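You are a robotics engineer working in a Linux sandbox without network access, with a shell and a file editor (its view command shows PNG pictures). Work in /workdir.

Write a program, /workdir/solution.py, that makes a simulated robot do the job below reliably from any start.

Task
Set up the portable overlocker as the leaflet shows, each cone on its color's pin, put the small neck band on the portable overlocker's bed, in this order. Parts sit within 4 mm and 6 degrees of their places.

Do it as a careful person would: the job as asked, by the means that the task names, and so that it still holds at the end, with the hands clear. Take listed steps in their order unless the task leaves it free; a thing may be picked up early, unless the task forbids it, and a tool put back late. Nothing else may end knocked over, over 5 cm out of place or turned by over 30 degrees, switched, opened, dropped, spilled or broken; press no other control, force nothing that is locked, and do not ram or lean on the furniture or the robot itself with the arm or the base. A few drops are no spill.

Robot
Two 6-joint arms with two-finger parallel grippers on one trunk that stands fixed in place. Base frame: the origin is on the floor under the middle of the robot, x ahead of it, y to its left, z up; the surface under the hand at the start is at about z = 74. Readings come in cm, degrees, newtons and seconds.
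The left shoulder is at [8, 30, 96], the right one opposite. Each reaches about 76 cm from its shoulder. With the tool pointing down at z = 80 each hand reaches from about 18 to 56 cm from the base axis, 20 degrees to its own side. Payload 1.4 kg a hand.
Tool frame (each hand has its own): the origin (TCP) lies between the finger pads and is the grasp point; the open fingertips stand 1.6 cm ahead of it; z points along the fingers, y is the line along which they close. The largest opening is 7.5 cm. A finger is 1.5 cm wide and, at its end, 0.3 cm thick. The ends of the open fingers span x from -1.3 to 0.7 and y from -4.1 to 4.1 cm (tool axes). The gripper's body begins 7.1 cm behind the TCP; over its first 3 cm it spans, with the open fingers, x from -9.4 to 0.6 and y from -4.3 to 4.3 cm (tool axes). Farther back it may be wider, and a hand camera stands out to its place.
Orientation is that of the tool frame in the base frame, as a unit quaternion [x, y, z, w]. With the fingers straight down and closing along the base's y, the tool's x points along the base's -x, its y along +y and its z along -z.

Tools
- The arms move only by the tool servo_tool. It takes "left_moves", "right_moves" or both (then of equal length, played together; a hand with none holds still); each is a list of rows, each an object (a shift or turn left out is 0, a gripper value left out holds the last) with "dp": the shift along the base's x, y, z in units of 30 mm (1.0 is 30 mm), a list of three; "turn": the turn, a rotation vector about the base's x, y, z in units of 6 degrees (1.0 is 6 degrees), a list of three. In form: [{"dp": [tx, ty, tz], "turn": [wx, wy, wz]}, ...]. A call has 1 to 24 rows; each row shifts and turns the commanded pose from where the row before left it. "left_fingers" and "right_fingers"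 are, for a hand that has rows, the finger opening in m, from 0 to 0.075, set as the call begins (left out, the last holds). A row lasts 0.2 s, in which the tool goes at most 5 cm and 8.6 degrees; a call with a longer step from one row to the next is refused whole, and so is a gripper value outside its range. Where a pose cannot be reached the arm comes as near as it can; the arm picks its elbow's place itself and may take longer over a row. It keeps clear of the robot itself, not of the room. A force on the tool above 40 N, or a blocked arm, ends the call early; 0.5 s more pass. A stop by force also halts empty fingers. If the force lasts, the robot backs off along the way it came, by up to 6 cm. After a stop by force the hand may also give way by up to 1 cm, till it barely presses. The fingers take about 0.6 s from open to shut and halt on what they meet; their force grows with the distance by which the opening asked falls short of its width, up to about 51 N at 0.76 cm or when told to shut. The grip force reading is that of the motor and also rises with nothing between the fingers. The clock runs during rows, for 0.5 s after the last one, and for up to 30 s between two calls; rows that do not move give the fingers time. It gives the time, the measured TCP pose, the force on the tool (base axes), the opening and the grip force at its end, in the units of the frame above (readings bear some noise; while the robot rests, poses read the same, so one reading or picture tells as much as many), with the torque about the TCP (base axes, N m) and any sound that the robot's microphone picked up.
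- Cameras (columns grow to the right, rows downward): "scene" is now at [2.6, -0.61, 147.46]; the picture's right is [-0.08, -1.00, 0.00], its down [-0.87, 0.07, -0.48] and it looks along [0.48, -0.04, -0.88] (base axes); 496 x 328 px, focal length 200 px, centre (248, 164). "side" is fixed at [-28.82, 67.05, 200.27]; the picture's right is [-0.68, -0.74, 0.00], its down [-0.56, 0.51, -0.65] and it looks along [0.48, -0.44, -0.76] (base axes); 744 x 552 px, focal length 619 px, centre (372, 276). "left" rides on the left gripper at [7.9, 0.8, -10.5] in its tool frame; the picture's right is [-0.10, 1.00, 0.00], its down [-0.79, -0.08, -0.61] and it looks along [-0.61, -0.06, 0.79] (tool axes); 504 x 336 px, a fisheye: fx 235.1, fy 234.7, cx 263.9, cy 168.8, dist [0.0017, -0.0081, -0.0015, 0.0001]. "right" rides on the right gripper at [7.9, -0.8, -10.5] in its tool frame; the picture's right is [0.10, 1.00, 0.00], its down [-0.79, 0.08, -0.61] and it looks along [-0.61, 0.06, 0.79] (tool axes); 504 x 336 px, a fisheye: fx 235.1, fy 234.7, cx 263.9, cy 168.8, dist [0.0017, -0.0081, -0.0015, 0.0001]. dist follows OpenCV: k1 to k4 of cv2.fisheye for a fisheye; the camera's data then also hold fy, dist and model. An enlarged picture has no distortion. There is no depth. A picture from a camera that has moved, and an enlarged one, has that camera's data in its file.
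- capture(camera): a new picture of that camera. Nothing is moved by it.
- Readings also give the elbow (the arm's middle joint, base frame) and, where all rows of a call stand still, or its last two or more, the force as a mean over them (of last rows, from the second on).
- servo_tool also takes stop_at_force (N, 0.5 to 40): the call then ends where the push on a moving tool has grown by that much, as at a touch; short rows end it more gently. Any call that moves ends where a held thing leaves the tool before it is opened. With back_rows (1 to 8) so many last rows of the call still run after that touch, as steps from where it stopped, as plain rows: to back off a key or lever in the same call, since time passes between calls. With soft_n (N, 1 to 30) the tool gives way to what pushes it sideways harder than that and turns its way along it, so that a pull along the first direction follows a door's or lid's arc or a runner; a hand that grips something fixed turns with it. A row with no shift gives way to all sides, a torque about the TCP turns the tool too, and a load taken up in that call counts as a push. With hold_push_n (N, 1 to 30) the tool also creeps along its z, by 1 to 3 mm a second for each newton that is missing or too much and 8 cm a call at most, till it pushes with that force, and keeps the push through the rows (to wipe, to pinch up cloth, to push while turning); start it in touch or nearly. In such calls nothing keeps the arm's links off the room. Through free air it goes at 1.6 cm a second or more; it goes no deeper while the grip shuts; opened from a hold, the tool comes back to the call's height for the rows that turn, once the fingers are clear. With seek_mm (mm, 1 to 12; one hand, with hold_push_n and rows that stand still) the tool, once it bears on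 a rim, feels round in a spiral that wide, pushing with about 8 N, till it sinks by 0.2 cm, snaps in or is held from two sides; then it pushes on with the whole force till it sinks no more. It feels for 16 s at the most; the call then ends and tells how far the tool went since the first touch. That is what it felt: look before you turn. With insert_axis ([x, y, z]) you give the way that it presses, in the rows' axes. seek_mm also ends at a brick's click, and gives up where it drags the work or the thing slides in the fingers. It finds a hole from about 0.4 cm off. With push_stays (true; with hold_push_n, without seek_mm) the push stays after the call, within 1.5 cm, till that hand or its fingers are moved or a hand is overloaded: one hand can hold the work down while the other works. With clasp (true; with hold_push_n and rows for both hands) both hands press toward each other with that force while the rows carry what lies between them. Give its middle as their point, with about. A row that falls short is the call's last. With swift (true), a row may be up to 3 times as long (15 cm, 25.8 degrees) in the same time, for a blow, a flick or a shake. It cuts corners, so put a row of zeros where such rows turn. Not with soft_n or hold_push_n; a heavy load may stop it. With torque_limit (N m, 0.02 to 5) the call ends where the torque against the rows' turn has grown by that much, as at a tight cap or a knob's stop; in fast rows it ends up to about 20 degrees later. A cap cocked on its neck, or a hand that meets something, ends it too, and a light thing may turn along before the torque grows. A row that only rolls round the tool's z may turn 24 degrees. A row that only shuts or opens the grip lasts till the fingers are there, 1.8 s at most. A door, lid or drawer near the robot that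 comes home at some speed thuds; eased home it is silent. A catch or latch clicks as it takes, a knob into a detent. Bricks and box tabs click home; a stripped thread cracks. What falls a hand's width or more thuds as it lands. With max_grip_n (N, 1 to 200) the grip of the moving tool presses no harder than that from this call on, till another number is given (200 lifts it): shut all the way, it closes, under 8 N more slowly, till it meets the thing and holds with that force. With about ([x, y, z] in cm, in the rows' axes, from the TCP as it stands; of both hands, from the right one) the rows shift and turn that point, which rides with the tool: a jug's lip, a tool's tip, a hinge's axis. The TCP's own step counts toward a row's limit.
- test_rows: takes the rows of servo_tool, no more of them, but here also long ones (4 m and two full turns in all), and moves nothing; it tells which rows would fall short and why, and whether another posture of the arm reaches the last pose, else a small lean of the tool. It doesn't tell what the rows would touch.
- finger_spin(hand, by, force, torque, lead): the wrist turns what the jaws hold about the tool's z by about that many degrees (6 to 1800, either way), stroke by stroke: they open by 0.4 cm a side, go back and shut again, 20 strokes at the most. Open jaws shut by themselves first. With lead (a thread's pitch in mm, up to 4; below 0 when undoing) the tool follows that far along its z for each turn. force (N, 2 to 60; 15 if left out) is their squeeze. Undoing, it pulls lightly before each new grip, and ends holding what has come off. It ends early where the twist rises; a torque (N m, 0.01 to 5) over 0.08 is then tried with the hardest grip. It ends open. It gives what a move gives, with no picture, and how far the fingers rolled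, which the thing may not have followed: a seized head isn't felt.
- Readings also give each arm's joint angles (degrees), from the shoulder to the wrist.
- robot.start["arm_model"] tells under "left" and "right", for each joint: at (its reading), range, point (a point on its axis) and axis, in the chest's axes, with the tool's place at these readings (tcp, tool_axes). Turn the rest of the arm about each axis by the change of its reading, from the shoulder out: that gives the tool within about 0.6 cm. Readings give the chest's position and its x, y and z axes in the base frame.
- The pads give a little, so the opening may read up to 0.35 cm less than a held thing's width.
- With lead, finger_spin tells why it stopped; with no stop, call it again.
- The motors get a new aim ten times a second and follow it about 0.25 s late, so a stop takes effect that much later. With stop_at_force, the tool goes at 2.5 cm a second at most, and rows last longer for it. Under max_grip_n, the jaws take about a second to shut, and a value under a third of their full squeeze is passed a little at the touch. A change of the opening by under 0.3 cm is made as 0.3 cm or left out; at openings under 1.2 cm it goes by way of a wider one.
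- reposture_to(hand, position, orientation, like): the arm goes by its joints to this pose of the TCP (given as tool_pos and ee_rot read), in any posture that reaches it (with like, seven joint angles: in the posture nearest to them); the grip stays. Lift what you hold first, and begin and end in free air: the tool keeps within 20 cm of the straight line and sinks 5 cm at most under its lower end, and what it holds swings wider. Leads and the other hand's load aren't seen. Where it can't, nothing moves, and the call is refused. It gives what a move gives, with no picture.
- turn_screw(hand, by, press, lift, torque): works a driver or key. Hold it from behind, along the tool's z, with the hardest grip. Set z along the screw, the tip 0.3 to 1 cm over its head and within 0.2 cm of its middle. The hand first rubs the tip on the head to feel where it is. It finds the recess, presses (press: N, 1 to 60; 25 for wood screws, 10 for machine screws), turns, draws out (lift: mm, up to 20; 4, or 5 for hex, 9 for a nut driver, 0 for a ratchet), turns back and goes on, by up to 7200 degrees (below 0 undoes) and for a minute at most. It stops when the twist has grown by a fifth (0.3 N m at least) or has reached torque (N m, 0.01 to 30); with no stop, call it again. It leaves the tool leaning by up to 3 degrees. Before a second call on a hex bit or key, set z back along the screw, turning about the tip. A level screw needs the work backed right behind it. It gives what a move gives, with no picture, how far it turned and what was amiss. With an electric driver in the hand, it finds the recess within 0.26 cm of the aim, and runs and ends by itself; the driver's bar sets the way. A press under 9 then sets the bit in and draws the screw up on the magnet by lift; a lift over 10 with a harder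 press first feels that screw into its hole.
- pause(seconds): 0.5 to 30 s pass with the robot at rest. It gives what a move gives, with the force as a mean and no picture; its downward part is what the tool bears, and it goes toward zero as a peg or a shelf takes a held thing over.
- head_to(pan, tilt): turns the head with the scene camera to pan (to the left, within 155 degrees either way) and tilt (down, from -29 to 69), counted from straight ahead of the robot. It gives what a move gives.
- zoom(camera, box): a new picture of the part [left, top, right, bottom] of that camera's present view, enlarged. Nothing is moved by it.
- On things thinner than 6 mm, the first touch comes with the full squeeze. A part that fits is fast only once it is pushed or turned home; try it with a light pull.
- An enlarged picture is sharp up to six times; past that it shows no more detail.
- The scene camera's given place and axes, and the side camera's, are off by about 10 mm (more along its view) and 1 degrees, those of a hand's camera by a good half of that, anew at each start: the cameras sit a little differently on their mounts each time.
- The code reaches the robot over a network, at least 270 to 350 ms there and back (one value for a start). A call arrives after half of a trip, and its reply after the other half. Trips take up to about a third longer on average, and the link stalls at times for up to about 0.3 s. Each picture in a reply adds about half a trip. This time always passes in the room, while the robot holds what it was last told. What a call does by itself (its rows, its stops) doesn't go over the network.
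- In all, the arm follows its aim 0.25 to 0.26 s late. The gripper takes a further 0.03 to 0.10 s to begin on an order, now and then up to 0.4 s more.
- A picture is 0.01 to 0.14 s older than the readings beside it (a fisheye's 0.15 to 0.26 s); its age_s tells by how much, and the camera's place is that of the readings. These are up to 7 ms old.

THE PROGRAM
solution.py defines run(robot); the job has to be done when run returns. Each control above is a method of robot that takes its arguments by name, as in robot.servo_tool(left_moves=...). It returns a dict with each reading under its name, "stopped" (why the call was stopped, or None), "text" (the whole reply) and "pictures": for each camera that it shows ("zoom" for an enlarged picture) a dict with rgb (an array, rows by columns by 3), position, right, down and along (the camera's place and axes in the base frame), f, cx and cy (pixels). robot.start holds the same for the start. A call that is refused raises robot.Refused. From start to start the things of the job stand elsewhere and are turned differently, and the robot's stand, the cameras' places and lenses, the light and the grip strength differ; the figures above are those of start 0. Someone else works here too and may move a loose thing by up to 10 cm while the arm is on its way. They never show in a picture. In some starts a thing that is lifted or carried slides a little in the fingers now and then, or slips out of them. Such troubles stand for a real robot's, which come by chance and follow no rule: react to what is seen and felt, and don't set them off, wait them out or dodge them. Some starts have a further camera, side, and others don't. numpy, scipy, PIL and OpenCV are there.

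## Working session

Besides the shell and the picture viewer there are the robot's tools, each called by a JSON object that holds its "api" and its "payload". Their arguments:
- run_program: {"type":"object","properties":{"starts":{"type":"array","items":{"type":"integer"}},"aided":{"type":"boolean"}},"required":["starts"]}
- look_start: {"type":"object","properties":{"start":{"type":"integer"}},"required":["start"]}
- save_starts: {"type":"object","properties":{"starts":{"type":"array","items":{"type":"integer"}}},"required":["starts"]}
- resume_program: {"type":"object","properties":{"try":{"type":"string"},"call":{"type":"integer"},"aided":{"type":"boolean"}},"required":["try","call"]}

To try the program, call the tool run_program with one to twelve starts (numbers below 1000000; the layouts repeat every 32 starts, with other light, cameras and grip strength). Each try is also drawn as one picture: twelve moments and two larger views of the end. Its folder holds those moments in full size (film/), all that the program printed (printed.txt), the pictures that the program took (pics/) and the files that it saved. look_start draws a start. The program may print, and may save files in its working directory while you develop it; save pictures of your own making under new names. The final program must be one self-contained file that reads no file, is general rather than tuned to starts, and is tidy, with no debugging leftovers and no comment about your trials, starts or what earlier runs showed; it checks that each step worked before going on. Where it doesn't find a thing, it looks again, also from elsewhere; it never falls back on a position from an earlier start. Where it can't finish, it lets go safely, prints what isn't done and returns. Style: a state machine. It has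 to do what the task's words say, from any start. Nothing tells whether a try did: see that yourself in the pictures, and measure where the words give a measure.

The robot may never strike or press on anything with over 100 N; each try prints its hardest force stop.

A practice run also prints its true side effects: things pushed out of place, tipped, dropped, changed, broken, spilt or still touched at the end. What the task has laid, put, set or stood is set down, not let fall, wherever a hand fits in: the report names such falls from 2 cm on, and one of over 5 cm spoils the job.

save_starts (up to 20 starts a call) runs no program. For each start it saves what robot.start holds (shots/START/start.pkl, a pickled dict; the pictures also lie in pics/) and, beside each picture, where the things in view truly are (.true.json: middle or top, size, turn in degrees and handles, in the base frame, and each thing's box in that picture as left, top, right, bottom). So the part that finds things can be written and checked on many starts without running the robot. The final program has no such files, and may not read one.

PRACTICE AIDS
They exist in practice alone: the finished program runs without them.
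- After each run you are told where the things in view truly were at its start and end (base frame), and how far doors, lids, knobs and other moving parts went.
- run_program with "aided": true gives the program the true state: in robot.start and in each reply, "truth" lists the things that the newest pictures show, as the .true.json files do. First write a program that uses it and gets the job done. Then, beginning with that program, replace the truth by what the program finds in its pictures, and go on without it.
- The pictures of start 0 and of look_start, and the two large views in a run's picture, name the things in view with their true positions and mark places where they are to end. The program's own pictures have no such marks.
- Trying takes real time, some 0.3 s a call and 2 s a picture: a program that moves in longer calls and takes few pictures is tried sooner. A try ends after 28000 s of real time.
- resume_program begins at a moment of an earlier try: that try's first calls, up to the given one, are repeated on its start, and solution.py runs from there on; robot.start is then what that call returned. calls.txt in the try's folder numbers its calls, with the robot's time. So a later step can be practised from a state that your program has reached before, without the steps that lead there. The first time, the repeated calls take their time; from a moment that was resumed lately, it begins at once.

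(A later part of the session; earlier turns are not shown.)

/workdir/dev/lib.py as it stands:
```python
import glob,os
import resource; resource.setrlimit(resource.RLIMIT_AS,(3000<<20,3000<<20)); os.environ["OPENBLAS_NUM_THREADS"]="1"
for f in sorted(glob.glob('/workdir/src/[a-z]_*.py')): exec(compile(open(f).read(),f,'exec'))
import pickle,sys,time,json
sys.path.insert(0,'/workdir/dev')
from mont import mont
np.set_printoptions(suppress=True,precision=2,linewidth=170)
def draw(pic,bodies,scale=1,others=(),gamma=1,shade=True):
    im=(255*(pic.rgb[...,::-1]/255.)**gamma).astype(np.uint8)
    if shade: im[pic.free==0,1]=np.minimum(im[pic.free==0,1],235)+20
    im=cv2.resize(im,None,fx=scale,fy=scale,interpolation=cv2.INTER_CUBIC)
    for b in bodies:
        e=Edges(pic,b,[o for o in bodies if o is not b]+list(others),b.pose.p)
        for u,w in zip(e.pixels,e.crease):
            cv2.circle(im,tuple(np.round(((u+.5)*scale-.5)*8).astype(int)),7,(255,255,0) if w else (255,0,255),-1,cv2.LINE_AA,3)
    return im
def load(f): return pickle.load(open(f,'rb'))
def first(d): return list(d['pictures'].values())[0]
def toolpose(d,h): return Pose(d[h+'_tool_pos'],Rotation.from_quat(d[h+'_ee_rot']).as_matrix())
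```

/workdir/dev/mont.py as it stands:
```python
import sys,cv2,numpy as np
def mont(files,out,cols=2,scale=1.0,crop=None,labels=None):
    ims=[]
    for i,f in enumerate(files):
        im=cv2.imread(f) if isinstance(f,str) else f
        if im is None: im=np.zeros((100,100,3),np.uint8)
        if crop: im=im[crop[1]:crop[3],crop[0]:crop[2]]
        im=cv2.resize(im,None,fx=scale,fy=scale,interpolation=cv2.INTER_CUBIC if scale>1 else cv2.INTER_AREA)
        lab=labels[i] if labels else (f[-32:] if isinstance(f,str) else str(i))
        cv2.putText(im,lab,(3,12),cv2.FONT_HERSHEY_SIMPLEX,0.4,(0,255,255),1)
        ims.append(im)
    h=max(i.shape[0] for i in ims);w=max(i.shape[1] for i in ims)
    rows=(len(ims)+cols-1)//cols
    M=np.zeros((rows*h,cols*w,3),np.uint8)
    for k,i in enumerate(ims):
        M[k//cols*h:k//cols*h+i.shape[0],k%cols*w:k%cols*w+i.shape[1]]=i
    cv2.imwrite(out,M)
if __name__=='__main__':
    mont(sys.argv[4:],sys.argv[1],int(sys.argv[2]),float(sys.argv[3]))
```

{"api": "run_program", "payload": {"starts": [0,4,7,11,13,14,16,17,19,25,27,28], "aided": true}}

```text
start 0: the program ran to its end; ended at 21 s after 16 calls; force stops 0; side effects: none; picture: runs/013_start0/film.png
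truly, at the start (base frame, cm): cone holder middle [27.5, 32.8, 76.5], turned 90.0 degrees; thread cone middle [51.5, 24.0, 80.4], turned 90.0 degrees; cone holder middle [27.5, 24.2, 76.5], turned 90.0 degrees; thread cone middle [42.5, 33.0, 80.4], turned 90.0 degrees; cone holder middle [25.2, 41.8, 75.7], turned 60.0 degrees; thread cone middle [56.0, 32.2, 80.4], turned -167.0 degrees; cone holder middle [34.5, 24.2, 76.5], turned 90.0 degrees; thread cone middle [42.5, 24.0, 80.4], turned 90.0 degrees; thread tree middle [52.1, -41.1, 89.0], turned 4.0 degrees; bed extension middle [51.0, -26.2, 78.4], turned -86.0 degrees; trim catcher middle [51.6, -34.4, 76.8], turned 4.0 degrees; small neck band middle [31.5, -29.3, 74.2], its own corners [[28.0, -37.2, 74.1], [34.6, -37.3, 74.1], [34.9, -37.2, 74.2], [28.3, -37.2, 74.3]], 55% lying open; portable overlocker's bed top [31.7, -3.3, 83.5], turned 0.0 degrees; cone board middle [40.0, 28.5, 75.1], turned -90.0 degrees; fittings board middle [51.5, -33.4, 76.0], turned -86.0 degrees; grey cardigan middle [54.5, 50.9, 76.8], its own corners (two of the hem, then the upper outer ends) [[55.3, 58.3, 74.3], [61.5, 43.0, 74.3], [54.4, 45.4, 74.5], [48.8, 51.1, 74.2]], the middle of its top edge [60.3, 53.6, 74.2], 16% lying open
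truly, at the end (base frame, cm): cone holder middle [27.5, 32.8, 76.5], turned 90.0 degrees; thread cone middle [51.5, 24.0, 80.4], turned 90.0 degrees; cone holder middle [27.5, 24.2, 76.5], turned 90.0 degrees; thread cone middle [42.5, 33.0, 80.4], turned 90.0 degrees; cone holder middle [25.2, 41.8, 75.7], turned 60.0 degrees; thread cone middle [56.0, 32.2, 80.4], turned -167.0 degrees; cone holder middle [34.5, 24.2, 76.5], turned 90.0 degrees; thread cone middle [42.5, 24.0, 80.4], turned 90.0 degrees; thread tree middle [52.1, -41.1, 89.0], turned 4.0 degrees; bed extension middle [51.0, -26.2, 78.4], turned -86.0 degrees; trim catcher middle [51.6, -34.4, 76.8], turned 4.0 degrees; small neck band middle [31.5, -29.3, 74.2], its own corners [[28.0, -37.2, 74.1], [34.6, -37.3, 74.1], [34.9, -37.2, 74.2], [28.3, -37.2, 74.3]], 55% lying open; portable overlocker's bed top [31.7, -3.3, 83.5], turned 0.0 degrees
[4|8] [-0.23  3.71 89.53 86.99 -0.34  0.11] True [  0.58 -19.38  69.16  84.57   0.43   0.15]
[8|16] [ 0.23  3.86 89.59 86.77 -0.11 -0.12] True [ -0.34 -19.83  69.46  84.73  -0.4   -0.3 ]
[16|17] time 9.05639910697937

start 4: the program ran to its end; ended at 23 s after 16 calls; force stops 0; side effects: none; picture: runs/013_start4/film.png
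truly, at the start (base frame, cm): cone holder middle [22.5, 17.8, 76.5], turned 90.0 degrees; thread cone middle [55.5, 18.6, 79.6], turned 91.0 degrees; cone holder middle [22.5, 9.2, 76.5], turned 90.0 degrees; thread cone middle [38.6, 17.6, 80.4], turned -33.0 degrees; cone holder middle [30.5, 23.1, 76.2], turned 5.0 degrees; thread cone middle [46.5, 18.0, 80.4], turned 90.0 degrees; cone holder middle [29.5, 9.2, 76.5], turned 90.0 degrees; thread cone middle [37.5, 9.0, 80.4], turned 90.0 degrees; thread tree middle [45.9, -55.3, 89.0], turned -3.0 degrees; bed extension middle [46.8, -40.4, 78.4], turned -93.0 degrees; trim catcher middle [49.9, -48.2, 76.8], turned -10.0 degrees; small neck band middle [26.5, -44.3, 74.2], its own corners [[23.0, -52.2, 74.1], [29.6, -52.3, 74.1], [29.9, -52.2, 74.2], [23.3, -52.2, 74.3]], 55% lying open; portable overlocker's bed top [26.7, -18.3, 83.5], turned 0.0 degrees; grey cardigan middle [49.5, 35.9, 76.8], its own corners (two of the hem, then the upper outer ends) [[50.3, 43.3, 74.3], [56.5, 28.0, 74.3], [49.4, 30.4, 74.5], [43.8, 36.1, 74.2]], the middle of its top edge [55.3, 38.6, 74.2], 16% lying open; fittings board middle [46.4, -47.6, 76.0], turned -93.0 degrees; cone board middle [35.0, 13.5, 75.1], turned -90.0 degrees
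truly, at the end (base frame, cm): cone holder middle [22.5, 17.8, 76.5], turned 90.0 degrees; thread cone middle [55.5, 18.6, 79.6], turned 91.0 degrees; cone holder middle [22.5, 9.2, 76.5], turned 90.0 degrees; thread cone middle [38.6, 17.6, 80.4], turned -33.0 degrees; cone holder middle [30.5, 23.1, 76.2], turned 5.0 degrees; thread cone middle [46.5, 18.0, 80.4], turned 90.0 degrees; cone holder middle [29.5, 9.2, 76.5], turned 90.0 degrees; thread cone middle [37.5, 9.0, 80.4], turned 90.0 degrees; thread tree middle [45.9, -55.3, 89.0], turned -3.0 degrees; bed extension middle [46.8, -40.4, 78.4], turned -93.0 degrees; trim catcher middle [49.9, -48.2, 76.8], turned -10.0 degrees; small neck band middle [26.5, -44.3, 74.2], its own corners [[23.0, -52.2, 74.1], [29.6, -52.3, 74.1], [29.9, -52.2, 74.2], [23.3, -52.2, 74.3]], 55% lying open; portable overlocker's bed top [26.7, -18.3, 83.5], turned 0.0 degrees
[4|8] [-0.24  3.32 89.61 86.73 -0.46  0.22] True [  0.39 -19.96  69.91  84.51   0.34   0.12]
[8|17] [-15.99   2.46  90.87  86.14   0.2  -16.45] True [  0.49 -19.21  68.69  84.72   0.46   0.3 ]
[16|19] time 8.748228788375854

start 7: the program ran to its end; ended at 22 s after 16 calls; force stops 0; side effects: none; picture: runs/013_start7/film.png
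truly, at the start (base frame, cm): cone holder middle [27.5, 32.8, 76.5], turned 90.0 degrees; thread cone middle [56.1, 24.9, 80.4], turned -135.0 degrees; cone holder middle [27.5, 24.2, 76.5], turned 90.0 degrees; thread cone middle [44.6, 36.2, 80.4], turned -88.0 degrees; cone holder middle [37.0, 36.9, 76.4], turned 164.0 degrees; thread cone middle [51.5, 33.0, 80.4], turned 90.0 degrees; cone holder middle [34.5, 24.2, 76.5], turned 90.0 degrees; thread cone middle [44.0, 26.0, 80.4], turned -17.0 degrees; thread tree middle [52.8, -40.3, 89.0], turned 3.0 degrees; bed extension middle [59.5, -25.9, 78.4], turned 90.0 degrees; trim catcher middle [52.3, -33.5, 76.8], turned 3.0 degrees; small neck band middle [31.5, -29.3, 74.2], its own corners [[28.0, -37.2, 74.1], [34.6, -37.3, 74.1], [34.9, -37.2, 74.2], [28.3, -37.2, 74.3]], 55% lying open; portable overlocker's bed top [31.7, -3.3, 83.5], turned 0.0 degrees; cone board middle [40.0, 28.5, 75.1], turned -90.0 degrees; fittings board middle [52.3, -32.5, 76.0], turned -87.0 degrees; grey cardigan middle [54.5, 50.9, 76.8], its own corners (two of the hem, then the upper outer ends) [[55.3, 58.3, 74.3], [61.5, 43.0, 74.3], [54.4, 45.4, 74.5], [48.8, 51.1, 74.2]], the middle of its top edge [60.3, 53.6, 74.2], 16% lying open
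truly, at the end (base frame, cm): cone holder middle [27.5, 32.8, 76.5], turned 90.0 degrees; thread cone middle [56.1, 24.9, 80.4], turned -135.0 degrees; cone holder middle [27.5, 24.2, 76.5], turned 90.0 degrees; thread cone middle [44.6, 36.2, 80.4], turned -88.0 degrees; cone holder middle [37.0, 36.9, 76.4], turned 164.0 degrees; thread cone middle [51.5, 33.0, 80.4], turned 90.0 degrees; cone holder middle [34.5, 24.2, 76.5], turned 90.0 degrees; thread cone middle [44.0, 26.0, 80.4], turned -17.0 degrees; thread tree middle [52.8, -40.3, 89.0], turned 3.0 degrees; bed extension middle [59.5, -25.9, 78.4], turned 90.0 degrees; trim catcher middle [52.3, -33.5, 76.8], turned 3.0 degrees; small neck band middle [31.5, -29.3, 74.2], its own corners [[28.0, -37.2, 74.1], [34.6, -37.3, 74.1], [34.9, -37.2, 74.2], [28.3, -37.2, 74.3]], 55% lying open; portable overlocker's bed top [31.7, -3.3, 83.5], turned 0.0 degrees
[4|8] [ 0.1   2.94 90.2  86.4  -0.46  0.45] True [  0.02 -19.7   69.63  84.69   0.06   0.12]
[8|17] [ 0.15  2.48 91.05 86.01  0.34 -0.19] True [  0.07 -19.04  68.4   84.99  -0.06   0.09]
[16|18] time 8.833289861679077

start 11: the program ran to its end; ended at 21 s after 16 calls; force stops 0; side effects: none; picture: runs/013_start11/film.png
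truly, at the start (base frame, cm): cone holder middle [32.5, 27.8, 76.5], turned 90.0 degrees; thread cone middle [55.9, 21.0, 80.4], turned 121.0 degrees; cone holder middle [32.5, 19.2, 76.5], turned 90.0 degrees; thread cone middle [48.0, 31.0, 80.4], turned 113.0 degrees; cone holder middle [38.4, 36.8, 75.7], turned 49.0 degrees; thread cone middle [66.1, 28.1, 79.6], turned 22.0 degrees; cone holder middle [39.5, 19.2, 76.5], turned 90.0 degrees; thread cone middle [47.5, 19.0, 80.4], turned 90.0 degrees; thread tree middle [59.0, -45.7, 89.0], turned 12.0 degrees; bed extension middle [57.1, -30.6, 78.4], turned 95.0 degrees; trim catcher middle [57.6, -39.1, 76.8], turned 12.0 degrees; small neck band middle [36.5, -34.3, 74.2], its own corners [[33.0, -42.2, 74.1], [39.6, -42.3, 74.1], [39.9, -42.2, 74.2], [33.3, -42.2, 74.3]], 55% lying open; portable overlocker's bed top [36.7, -8.3, 83.5], turned 0.0 degrees; cone board middle [45.0, 23.5, 75.1], turned -90.0 degrees; fittings board middle [57.4, -38.1, 76.0], turned -78.0 degrees; grey cardigan middle [59.5, 45.9, 76.8], its own corners (two of the hem, then the upper outer ends) [[60.3, 53.3, 74.3], [66.5, 38.0, 74.3], [59.4, 40.4, 74.5], [53.8, 46.1, 74.2]], the middle of its top edge [65.3, 48.6, 74.2], 16% lying open
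truly, at the end (base frame, cm): cone holder middle [32.5, 27.8, 76.5], turned 90.0 degrees; thread cone middle [55.9, 21.0, 80.4], turned 121.0 degrees; cone holder middle [32.5, 19.2, 76.5], turned 90.0 degrees; thread cone middle [48.0, 31.0, 80.4], turned 113.0 degrees; cone holder middle [38.4, 36.8, 75.7], turned 49.0 degrees; thread cone middle [66.1, 28.1, 79.6], turned 22.0 degrees; cone holder middle [39.5, 19.2, 76.5], turned 90.0 degrees; thread cone middle [47.5, 19.0, 80.4], turned 90.0 degrees; thread tree middle [59.0, -45.7, 89.0], turned 12.0 degrees; bed extension middle [57.1, -30.6, 78.4], turned 95.0 degrees; trim catcher middle [57.6, -39.1, 76.8], turned 12.0 degrees; small neck band middle [36.5, -34.3, 74.2], its own corners [[33.0, -42.2, 74.1], [39.6, -42.3, 74.1], [39.9, -42.2, 74.2], [33.3, -42.2, 74.3]], 55% lying open; portable overlocker's bed top [36.7, -8.3, 83.5], turned 0.0 degrees
[4|8] [-0.06  3.67 89.43 87.01  0.34  0.17] True [  0.11 -19.93  69.88  84.4   -0.11  -0.09]
[8|16] [ 0.06  3.07 90.23 86.37 -0.   -0.17] True [  0.25 -19.6   69.47  84.33   0.33   0.24]
[16|17] time 7.5540995597839355

start 13: the program ran to its end; ended at 22 s after 16 calls; force stops 0; side effects: none; picture: runs/013_start13/film.png
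truly, at the start (base frame, cm): cone holder middle [27.5, 32.8, 76.5], turned 90.0 degrees; thread cone middle [61.5, 28.6, 79.6], turned -153.0 degrees; cone holder middle [27.5, 24.2, 76.5], turned 90.0 degrees; thread cone middle [42.5, 33.0, 80.4], turned 90.0 degrees; cone holder middle [35.1, 37.0, 76.3], turned -147.0 degrees; thread cone middle [52.5, 28.7, 80.4], turned -84.0 degrees; cone holder middle [34.5, 24.2, 76.5], turned 90.0 degrees; thread cone middle [42.5, 24.0, 80.4], turned 90.0 degrees; thread tree middle [51.8, -41.9, 89.0], turned 7.0 degrees; bed extension middle [50.0, -27.1, 78.4], turned -83.0 degrees; trim catcher middle [51.0, -35.2, 76.8], turned 7.0 degrees; small neck band middle [31.5, -29.3, 74.2], its own corners [[28.0, -37.2, 74.1], [34.6, -37.3, 74.1], [34.9, -37.2, 74.2], [28.3, -37.2, 74.3]], 55% lying open; portable overlocker's bed top [31.7, -3.3, 83.5], turned 0.0 degrees; cone board middle [40.0, 28.5, 75.1], turned -90.0 degrees; fittings board middle [50.9, -34.2, 76.0], turned -83.0 degrees; grey cardigan middle [54.5, 50.9, 76.8], its own corners (two of the hem, then the upper outer ends) [[55.3, 58.3, 74.3], [61.5, 43.0, 74.3], [54.4, 45.4, 74.5], [48.8, 51.1, 74.2]], the middle of its top edge [60.3, 53.6, 74.2], 16% lying open
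truly, at the end (base frame, cm): cone holder middle [27.5, 32.8, 76.5], turned 90.0 degrees; thread cone middle [61.5, 28.6, 79.6], turned -153.0 degrees; cone holder middle [27.5, 24.2, 76.5], turned 90.0 degrees; thread cone middle [42.5, 33.0, 80.4], turned 90.0 degrees; cone holder middle [35.1, 37.0, 76.3], turned -147.0 degrees; thread cone middle [52.5, 28.7, 80.4], turned -84.0 degrees; cone holder middle [34.5, 24.2, 76.5], turned 90.0 degrees; thread cone middle [42.5, 24.0, 80.4], turned 90.0 degrees; thread tree middle [51.8, -41.9, 89.0], turned 7.0 degrees; bed extension middle [50.0, -27.1, 78.4], turned -83.0 degrees; trim catcher middle [51.0, -35.2, 76.8], turned 7.0 degrees; small neck band middle [31.5, -29.3, 74.2], its own corners [[28.0, -37.2, 74.1], [34.6, -37.3, 74.1], [34.9, -37.2, 74.2], [28.3, -37.2, 74.3]], 55% lying open; portable overlocker's bed top [31.7, -3.3, 83.5], turned 0.0 degrees
[4|8] [ 0.25  3.17 90.44 85.81  0.35  0.59] True [ -0.26 -19.04  68.01  85.74  -0.18  -0.18]
[8|17] [-0.35  3.45 89.2  86.9  -0.35 -0.46] True [  0.47 -20.07  70.38  84.15   0.52  -0.12]
[16|18] time 9.609118700027466

start 14: the program ran to its end; ended at 23 s after 16 calls; force stops 0; side effects: none; picture: runs/013_start14/film.png
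truly, at the start (base frame, cm): cone holder middle [22.5, 27.8, 76.5], turned 90.0 degrees; thread cone middle [46.5, 19.0, 80.4], turned 90.0 degrees; cone holder middle [22.5, 19.2, 76.5], turned 90.0 degrees; thread cone middle [44.0, 39.3, 77.4], turned -2.0 degrees; cone holder middle [35.3, 36.5, 75.7], turned -31.0 degrees; thread cone middle [56.9, 22.7, 79.6], turned -139.0 degrees; cone holder middle [29.5, 19.2, 76.5], turned 90.0 degrees; thread cone middle [37.3, 22.9, 80.4], turned 135.0 degrees; thread tree middle [47.6, -45.7, 89.0], turned 7.0 degrees; bed extension middle [45.9, -30.8, 78.4], turned -83.0 degrees; trim catcher middle [46.9, -39.0, 76.8], turned 7.0 degrees; small neck band middle [26.5, -34.3, 74.2], its own corners [[23.0, -42.2, 74.1], [29.6, -42.3, 74.1], [29.9, -42.2, 74.2], [23.3, -42.2, 74.3]], 55% lying open; portable overlocker's bed top [26.7, -8.3, 83.5], turned 0.0 degrees; cone board middle [35.0, 23.5, 75.1], turned -90.0 degrees; orange shorts middle [47.5, -59.5, 78.2], its own corners (two of the hem, then the upper outer ends) [[42.7, -56.7, 74.1], [46.1, -65.1, 74.1], [51.3, -61.9, 74.4], [51.2, -57.0, 74.1]], the middle of its top edge [54.9, -57.5, 74.2], 19% lying open; grey cardigan middle [49.4, 46.1, 76.6], its own corners (two of the hem, then the upper outer ends) [[50.3, 53.3, 74.3], [56.5, 38.0, 74.3], [49.2, 40.6, 74.5], [43.9, 46.2, 74.3]], the middle of its top edge [55.4, 48.6, 74.2], 16% lying open
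truly, at the end (base frame, cm): cone holder middle [22.5, 27.8, 76.5], turned 90.0 degrees; thread cone middle [46.5, 19.0, 80.4], turned 90.0 degrees; cone holder middle [22.5, 19.2, 76.5], turned 90.0 degrees; thread cone middle [44.0, 39.3, 77.4], turned -2.0 degrees; cone holder middle [35.3, 36.5, 75.7], turned -31.0 degrees; thread cone middle [56.9, 22.7, 79.6], turned -139.0 degrees; cone holder middle [29.5, 19.2, 76.5], turned 90.0 degrees; thread cone middle [37.3, 22.9, 80.4], turned 135.0 degrees; thread tree middle [47.6, -45.7, 89.0], turned 7.0 degrees; bed extension middle [45.9, -30.8, 78.4], turned -83.0 degrees; trim catcher middle [46.9, -39.0, 76.8], turned 7.0 degrees; small neck band middle [26.5, -34.3, 74.2], its own corners [[23.0, -42.2, 74.1], [29.6, -42.3, 74.1], [29.9, -42.2, 74.2], [23.3, -42.2, 74.3]], 55% lying open; portable overlocker's bed top [26.7, -8.3, 83.5], turned 0.0 degrees
[4|8] [-0.11  2.97 90.26 86.31 -0.34  0.23] True [  0.24 -19.62  69.58  84.5    0.21   0.27]
[8|18] [-39.25   0.62  92.69  86.24  -0.36 -39.14] True [  0.33 -19.71  69.26  84.4    0.04   0.06]
[16|20] time 8.923097610473633

start 16: the program ran to its end; ended at 22 s after 16 calls; force stops 0; side effects: none; picture: runs/013_start16/film.png
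truly, at the start (base frame, cm): cone holder middle [28.1, 33.5, 76.5], turned 89.0 degrees; thread cone middle [52.0, 24.3, 80.4], turned 89.0 degrees; cone holder middle [28.0, 24.9, 76.5], turned 89.0 degrees; thread cone middle [47.3, 35.5, 80.4], turned 49.0 degrees; cone holder middle [35.1, 38.1, 76.2], turned 60.0 degrees; thread cone middle [63.4, 39.0, 76.3], turned 128.0 degrees; cone holder middle [35.0, 24.8, 76.5], turned 89.0 degrees; thread cone middle [43.0, 24.5, 80.4], turned 89.0 degrees; thread tree middle [52.4, -41.4, 89.0], turned -2.0 degrees; bed extension middle [52.8, -26.5, 78.4], turned -92.0 degrees; trim catcher middle [52.6, -34.7, 76.8], turned -2.0 degrees; small neck band middle [31.5, -29.3, 74.2], its own corners [[28.0, -37.2, 74.1], [34.6, -37.3, 74.1], [34.9, -37.2, 74.2], [28.3, -37.2, 74.3]], 55% lying open; portable overlocker's bed top [31.5, -1.8, 83.5], turned -1.0 degrees; cone board middle [40.5, 29.0, 75.1], turned -91.0 degrees; fittings board middle [52.6, -33.7, 76.0], turned -92.0 degrees; grey cardigan middle [54.5, 50.9, 76.8], its own corners (two of the hem, then the upper outer ends) [[55.3, 58.3, 74.3], [61.5, 43.0, 74.3], [54.4, 45.4, 74.5], [48.8, 51.1, 74.2]], the middle of its top edge [60.3, 53.6, 74.2], 16% lying open
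truly, at the end (base frame, cm): cone holder middle [28.1, 33.5, 76.5], turned 89.0 degrees; thread cone middle [52.0, 24.3, 80.4], turned 89.0 degrees; cone holder middle [28.0, 24.9, 76.5], turned 89.0 degrees; thread cone middle [47.3, 35.5, 80.4], turned 49.0 degrees; cone holder middle [35.1, 38.1, 76.2], turned 60.0 degrees; thread cone middle [63.4, 39.0, 76.3], turned 128.0 degrees; cone holder middle [35.0, 24.8, 76.5], turned 89.0 degrees; thread cone middle [43.0, 24.5, 80.4], turned 89.0 degrees; thread tree middle [52.4, -41.4, 89.0], turned -2.0 degrees; bed extension middle [52.8, -26.5, 78.4], turned -92.0 degrees; trim catcher middle [52.6, -34.7, 76.8], turned -2.0 degrees; small neck band middle [31.5, -29.3, 74.2], its own corners [[28.0, -37.2, 74.1], [34.6, -37.3, 74.1], [34.9, -37.2, 74.2], [28.3, -37.2, 74.3]], 55% lying open; portable overlocker's bed top [31.5, -1.8, 83.5], turned -1.0 degrees
[4|8] [-0.06  3.38 89.64 86.52  0.34  0.17] True [  0.5  -19.79  69.48  84.66   0.31   0.24]
[8|17] [-0.16  3.08 90.   86.58 -0.35 -0.28] True [  0.12 -19.21  68.82  84.75   0.21  -0.21]
[16|18] time 8.39777660369873

start 17: the program ran to its end; ended at 21 s after 16 calls; force stops 0; side effects: none; picture: runs/013_start17/film.png
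truly, at the start (base frame, cm): cone holder middle [27.5, 32.8, 76.5], turned 90.0 degrees; thread cone middle [51.5, 24.0, 80.4], turned 90.0 degrees; cone holder middle [27.5, 24.2, 76.5], turned 90.0 degrees; thread cone middle [44.2, 32.7, 80.4], turned 92.0 degrees; cone holder middle [34.5, 32.8, 76.5], turned 90.0 degrees; thread cone middle [61.6, 25.5, 79.6], turned 144.0 degrees; cone holder middle [34.5, 24.2, 76.5], turned 90.0 degrees; thread cone middle [42.5, 24.0, 80.4], turned 90.0 degrees; thread tree middle [51.7, -40.2, 89.0], turned -9.0 degrees; bed extension middle [54.1, -25.5, 78.4], turned -99.0 degrees; trim catcher middle [52.8, -33.6, 76.8], turned -9.0 degrees; small neck band middle [31.5, -29.3, 74.2], its own corners [[28.0, -37.2, 74.1], [34.6, -37.3, 74.1], [34.9, -37.2, 74.2], [28.3, -37.2, 74.3]], 55% lying open; portable overlocker's bed top [31.7, -3.3, 83.5], turned 0.0 degrees; cone board middle [40.0, 28.5, 75.1], turned -90.0 degrees; fittings board middle [52.9, -32.6, 76.0], turned -99.0 degrees; grey cardigan middle [54.5, 50.9, 76.8], its own corners (two of the hem, then the upper outer ends) [[55.3, 58.3, 74.3], [61.5, 43.0, 74.3], [54.4, 45.4, 74.5], [48.8, 51.1, 74.2]], the middle of its top edge [60.3, 53.6, 74.2], 16% lying open
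truly, at the end (base frame, cm): cone holder middle [27.5, 32.8, 76.5], turned 90.0 degrees; thread cone middle [51.5, 24.0, 80.4], turned 90.0 degrees; cone holder middle [27.5, 24.2, 76.5], turned 90.0 degrees; thread cone middle [44.2, 32.7, 80.4], turned 92.0 degrees; cone holder middle [34.5, 32.8, 76.5], turned 90.0 degrees; thread cone middle [61.6, 25.5, 79.6], turned 144.0 degrees; cone holder middle [34.5, 24.2, 76.5], turned 90.0 degrees; thread cone middle [42.5, 24.0, 80.4], turned 90.0 degrees; thread tree middle [51.7, -40.2, 89.0], turned -9.0 degrees; bed extension middle [54.1, -25.5, 78.4], turned -99.0 degrees; trim catcher middle [52.8, -33.6, 76.8], turned -9.0 degrees; small neck band middle [31.5, -29.3, 74.2], its own corners [[28.0, -37.2, 74.1], [34.6, -37.3, 74.1], [34.9, -37.2, 74.2], [28.3, -37.2, 74.3]], 55% lying open; portable overlocker's bed top [31.7, -3.3, 83.5], turned 0.0 degrees
[4|8] [-0.22  3.11 89.9  86.65 -0.    0.13] True [ -0.12 -19.01  68.5   84.86  -0.3    0.01]
[8|16] [ 0.06  2.86 90.37 86.31 -0.34 -0.17] True [ -0.11 -19.86  70.2   84.01   0.03  -0.12]
[16|18] time 9.424434185028076

start 19: the program ran to its end; ended at 22 s after 16 calls; force stops 0; side effects: none; picture: runs/013_start19/film.png
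truly, at the start (base frame, cm): cone holder middle [27.5, 32.8, 76.5], turned 90.0 degrees; thread cone middle [50.6, 29.4, 80.4], turned 51.0 degrees; cone holder middle [27.5, 24.2, 76.5], turned 90.0 degrees; thread cone middle [42.5, 33.0, 80.4], turned 90.0 degrees; cone holder middle [26.0, 40.5, 75.7], turned -25.0 degrees; thread cone middle [60.5, 26.9, 79.6], turned 59.0 degrees; cone holder middle [34.5, 24.2, 76.5], turned 90.0 degrees; thread cone middle [42.5, 24.0, 80.4], turned 90.0 degrees; thread tree middle [54.1, -40.5, 89.0], turned 5.0 degrees; bed extension middle [52.9, -25.6, 78.4], turned -85.0 degrees; trim catcher middle [53.5, -33.8, 76.8], turned 5.0 degrees; small neck band middle [31.5, -29.3, 74.2], its own corners [[28.0, -37.2, 74.1], [34.6, -37.3, 74.1], [34.9, -37.2, 74.2], [28.3, -37.2, 74.3]], 55% lying open; portable overlocker's bed top [31.7, -3.3, 83.5], turned 0.0 degrees; cone board middle [40.0, 28.5, 75.1], turned -90.0 degrees; fittings board middle [53.4, -32.8, 76.0], turned -85.0 degrees; grey cardigan middle [54.5, 50.9, 76.8], its own corners (two of the hem, then the upper outer ends) [[55.3, 58.3, 74.3], [61.5, 43.0, 74.3], [54.4, 45.4, 74.5], [48.8, 51.1, 74.2]], the middle of its top edge [60.3, 53.6, 74.2], 16% lying open
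truly, at the end (base frame, cm): cone holder middle [27.5, 32.8, 76.5], turned 90.0 degrees; thread cone middle [50.6, 29.4, 80.4], turned 51.0 degrees; cone holder middle [27.5, 24.2, 76.5], turned 90.0 degrees; thread cone middle [42.5, 33.0, 80.4], turned 90.0 degrees; cone holder middle [26.0, 40.5, 75.7], turned -25.0 degrees; thread cone middle [60.5, 26.9, 79.6], turned 59.0 degrees; cone holder middle [34.5, 24.2, 76.5], turned 90.0 degrees; thread cone middle [42.5, 24.0, 80.4], turned 90.0 degrees; thread tree middle [54.1, -40.5, 89.0], turned 5.0 degrees; bed extension middle [52.9, -25.6, 78.4], turned -85.0 degrees; trim catcher middle [53.5, -33.8, 76.8], turned 5.0 degrees; small neck band middle [31.5, -29.3, 74.2], its own corners [[28.0, -37.2, 74.1], [34.6, -37.3, 74.1], [34.9, -37.2, 74.2], [28.3, -37.2, 74.3]], 55% lying open; portable overlocker's bed top [31.7, -3.3, 83.5], turned 0.0 degrees
[4|8] [-0.15  2.81 90.25 86.49 -0.34  0.31] True [ -0.17 -19.7   70.    84.16  -0.12  -0.12]
[8|17] [ 0.09  3.63 89.28 86.87 -0.34 -0.37] True [ -0.3  -20.12  70.23  84.2   -0.22  -0.21]
[16|18] time 9.743353366851807

start 25: the program ran to its end; ended at 25 s after 16 calls; force stops 0; side effects: none; picture: runs/013_start25/film.png
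truly, at the start (base frame, cm): cone holder middle [32.5, 27.8, 76.5], turned 90.0 degrees; thread cone middle [69.5, 19.0, 76.3], turned 89.0 degrees; cone holder middle [32.5, 19.2, 76.5], turned 90.0 degrees; thread cone middle [47.5, 28.0, 80.4], turned 90.0 degrees; cone holder middle [42.7, 36.8, 75.7], turned -168.0 degrees; thread cone middle [59.4, 29.0, 80.4], turned 63.0 degrees; cone holder middle [39.5, 19.2, 76.5], turned 90.0 degrees; thread cone middle [47.5, 19.0, 80.4], turned 90.0 degrees; thread tree middle [55.2, -45.0, 89.0], turned -4.0 degrees; bed extension middle [56.2, -30.0, 78.4], turned -94.0 degrees; trim catcher middle [55.6, -38.2, 76.8], turned -4.0 degrees; small neck band middle [36.5, -34.3, 74.2], its own corners [[33.0, -42.2, 74.1], [39.6, -42.3, 74.1], [39.9, -42.2, 74.2], [33.3, -42.2, 74.3]], 55% lying open; portable overlocker's bed top [36.7, -8.3, 83.5], turned 0.0 degrees; cone board middle [45.0, 23.5, 75.1], turned -90.0 degrees; grey cardigan middle [59.5, 45.9, 76.8], its own corners (two of the hem, then the upper outer ends) [[60.3, 53.3, 74.3], [66.5, 38.0, 74.3], [59.4, 40.4, 74.5], [53.8, 46.1, 74.2]], the middle of its top edge [65.3, 48.6, 74.2], 16% lying open; orange shorts middle [57.5, -59.5, 78.2], its own corners (two of the hem, then the upper outer ends) [[52.7, -56.7, 74.1], [56.1, -65.1, 74.1], [61.3, -61.9, 74.4], [61.2, -57.0, 74.1]], the middle of its top edge [64.9, -57.5, 74.2], 19% lying open
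truly, at the end (base frame, cm): cone holder middle [32.5, 27.8, 76.5], turned 90.0 degrees; thread cone middle [69.5, 19.0, 76.3], turned 89.0 degrees; cone holder middle [32.5, 19.2, 76.5], turned 90.0 degrees; thread cone middle [47.5, 28.0, 80.4], turned 90.0 degrees; cone holder middle [42.7, 36.8, 75.7], turned -168.0 degrees; thread cone middle [59.4, 29.0, 80.4], turned 63.0 degrees; cone holder middle [39.5, 19.2, 76.5], turned 90.0 degrees; thread cone middle [47.5, 19.0, 80.4], turned 90.0 degrees; thread tree middle [55.2, -45.0, 89.0], turned -4.0 degrees; bed extension middle [56.2, -30.0, 78.4], turned -94.0 degrees; trim catcher middle [55.6, -38.2, 76.8], turned -4.0 degrees; small neck band middle [36.5, -34.3, 74.2], its own corners [[33.0, -42.2, 74.1], [39.6, -42.3, 74.1], [39.9, -42.2, 74.2], [33.3, -42.2, 74.3]], 55% lying open; portable overlocker's bed top [36.7, -8.3, 83.5], turned 0.0 degrees
[4|8] [-0.17  2.77 90.18 86.48  0.34  0.28] True [  0.49 -19.66  69.73  84.54   0.51   0.15]
[8|19] [-38.25   0.5   92.79  86.19  -0.26 -37.79] True [ -0.23 -19.69  69.71  84.33  -0.36  -0.33]
[16|20] time 9.503179788589478

start 27: the program ran to its end; ended at 22 s after 16 calls; force stops 0; side effects: none; picture: runs/013_start27/film.png
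truly, at the start (base frame, cm): cone holder middle [32.5, 27.8, 76.5], turned 90.0 degrees; thread cone middle [55.3, 19.7, 80.4], turned -49.0 degrees; cone holder middle [32.5, 19.2, 76.5], turned 90.0 degrees; thread cone middle [48.6, 30.8, 80.4], turned -136.0 degrees; cone holder middle [36.5, 36.8, 75.7], turned 10.0 degrees; thread cone middle [66.1, 17.1, 79.6], turned 1.0 degrees; cone holder middle [39.5, 19.2, 76.5], turned 90.0 degrees; thread cone middle [47.5, 19.0, 80.4], turned 90.0 degrees; thread tree middle [59.2, -46.0, 89.0], turned 4.0 degrees; bed extension middle [58.2, -31.1, 78.4], turned -86.0 degrees; trim catcher middle [58.8, -39.3, 76.8], turned 4.0 degrees; small neck band middle [36.5, -34.3, 74.2], its own corners [[33.0, -42.2, 74.1], [39.6, -42.3, 74.1], [39.9, -42.2, 74.2], [33.3, -42.2, 74.3]], 55% lying open; portable overlocker's bed top [36.7, -8.3, 83.5], turned 0.0 degrees; cone board middle [45.0, 23.5, 75.1], turned -90.0 degrees; fittings board middle [58.7, -38.3, 76.0], turned -86.0 degrees; grey cardigan middle [59.5, 45.9, 76.8], its own corners (two of the hem, then the upper outer ends) [[60.3, 53.3, 74.3], [66.5, 38.0, 74.3], [59.4, 40.4, 74.5], [53.8, 46.1, 74.2]], the middle of its top edge [65.3, 48.6, 74.2], 16% lying open
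truly, at the end (base frame, cm): cone holder middle [32.5, 27.8, 76.5], turned 90.0 degrees; thread cone middle [55.3, 19.7, 80.4], turned -49.0 degrees; cone holder middle [32.5, 19.2, 76.5], turned 90.0 degrees; thread cone middle [48.6, 30.8, 80.4], turned -136.0 degrees; cone holder middle [36.5, 36.8, 75.7], turned 10.0 degrees; thread cone middle [66.1, 17.1, 79.6], turned 1.0 degrees; cone holder middle [39.5, 19.2, 76.5], turned 90.0 degrees; thread cone middle [47.5, 19.0, 80.4], turned 90.0 degrees; thread tree middle [59.2, -46.0, 89.0], turned 4.0 degrees; bed extension middle [58.2, -31.1, 78.4], turned -86.0 degrees; trim catcher middle [58.8, -39.3, 76.8], turned 4.0 degrees; small neck band middle [36.5, -34.3, 74.2], its own corners [[33.0, -42.2, 74.1], [39.6, -42.3, 74.1], [39.9, -42.2, 74.2], [33.3, -42.2, 74.3]], 55% lying open; portable overlocker's bed top [36.7, -8.3, 83.5], turned 0.0 degrees
[4|8] [ 0.03  3.31 89.4  86.84  0.34  0.25] True [  0.15 -20.33  70.42  84.26   0.15   0.21]
[8|17] [ 0.31  2.85 90.23 86.47  0.46  0.07] True [ -0.71 -19.99  70.17  84.17  -0.47  -0.39]
[16|18] time 9.767375707626343

start 28: the program ran to its end; ended at 22 s after 16 calls; force stops 0; side effects: none; picture: runs/013_start28/film.png
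truly, at the start (base frame, cm): cone holder middle [22.6, 38.7, 76.5], turned 90.0 degrees; thread cone middle [60.8, 35.0, 76.3], turned 83.0 degrees; cone holder middle [22.5, 30.1, 76.5], turned 90.0 degrees; thread cone middle [37.6, 38.9, 80.4], turned 90.0 degrees; cone holder middle [28.9, 42.8, 76.4], turned -86.0 degrees; thread cone middle [47.7, 39.9, 80.4], turned -130.0 degrees; cone holder middle [29.5, 30.1, 76.5], turned 90.0 degrees; thread cone middle [37.5, 29.9, 80.4], turned 90.0 degrees; thread tree middle [49.0, -35.2, 89.0], turned 2.0 degrees; bed extension middle [48.6, -20.2, 78.4], turned -88.0 degrees; trim catcher middle [48.9, -28.4, 76.8], turned 2.0 degrees; small neck band middle [26.5, -24.3, 74.2], its own corners [[23.0, -32.2, 74.1], [29.6, -32.3, 74.1], [29.9, -32.2, 74.2], [23.3, -32.2, 74.3]], 55% lying open; portable overlocker's bed top [26.7, 1.7, 83.5], turned 0.0 degrees; fittings board middle [48.8, -27.4, 76.0], turned -88.0 degrees; grey cardigan middle [49.5, 55.9, 76.8], its own corners (two of the hem, then the upper outer ends) [[50.3, 63.3, 74.3], [56.5, 48.0, 74.3], [49.4, 50.4, 74.5], [43.8, 56.1, 74.2]], the middle of its top edge [55.3, 58.6, 74.2], 16% lying open; orange shorts middle [47.5, -49.5, 78.2], its own corners (two of the hem, then the upper outer ends) [[42.7, -46.7, 74.1], [46.1, -55.1, 74.1], [51.3, -51.9, 74.4], [51.2, -47.0, 74.1]], the middle of its top edge [54.9, -47.5, 74.2], 19% lying open
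truly, at the end (base frame, cm): cone holder middle [22.6, 38.7, 76.5], turned 90.0 degrees; thread cone middle [60.8, 35.0, 76.3], turned 83.0 degrees; cone holder middle [22.5, 30.1, 76.5], turned 90.0 degrees; thread cone middle [37.6, 38.9, 80.4], turned 90.0 degrees; cone holder middle [28.9, 42.8, 76.4], turned -86.0 degrees; thread cone middle [47.7, 39.9, 80.4], turned -130.0 degrees; cone holder middle [29.5, 30.1, 76.5], turned 90.0 degrees; thread cone middle [37.5, 29.9, 80.4], turned 90.0 degrees; thread tree middle [49.0, -35.2, 89.0], turned 2.0 degrees; bed extension middle [48.6, -20.2, 78.4], turned -88.0 degrees; trim catcher middle [48.9, -28.4, 76.8], turned 2.0 degrees; small neck band middle [26.5, -24.3, 74.2], its own corners [[23.0, -32.2, 74.1], [29.6, -32.3, 74.1], [29.9, -32.2, 74.2], [23.3, -32.2, 74.3]], 55% lying open; portable overlocker's bed top [26.7, 1.7, 83.5], turned 0.0 degrees
[4|10] [44.46 -0.21 93.61 86.13 -0.49 44.01] True [  0.59 -19.73  69.66  84.17   0.73   0.53]
[8|17] [ 0.05  3.09 89.86 86.48 -0.34 -0.29] True [ -0.1  -19.66  69.56  84.56  -0.18  -0.03]
[16|19] time 9.604154348373413
```

```bash
cd /workdir
python - <<'E'
exec(open('dev/lib.py').read())
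F=sorted(glob.glob('runs/013_*/pano.jpg'),key=lambda f:int(f.split('start')[1].split('/')[0]))
mont(F,'tmp/m.jpg',3,.44,labels=[f.split('_')[1] for f in F])
E
```

```text
(no output)
```

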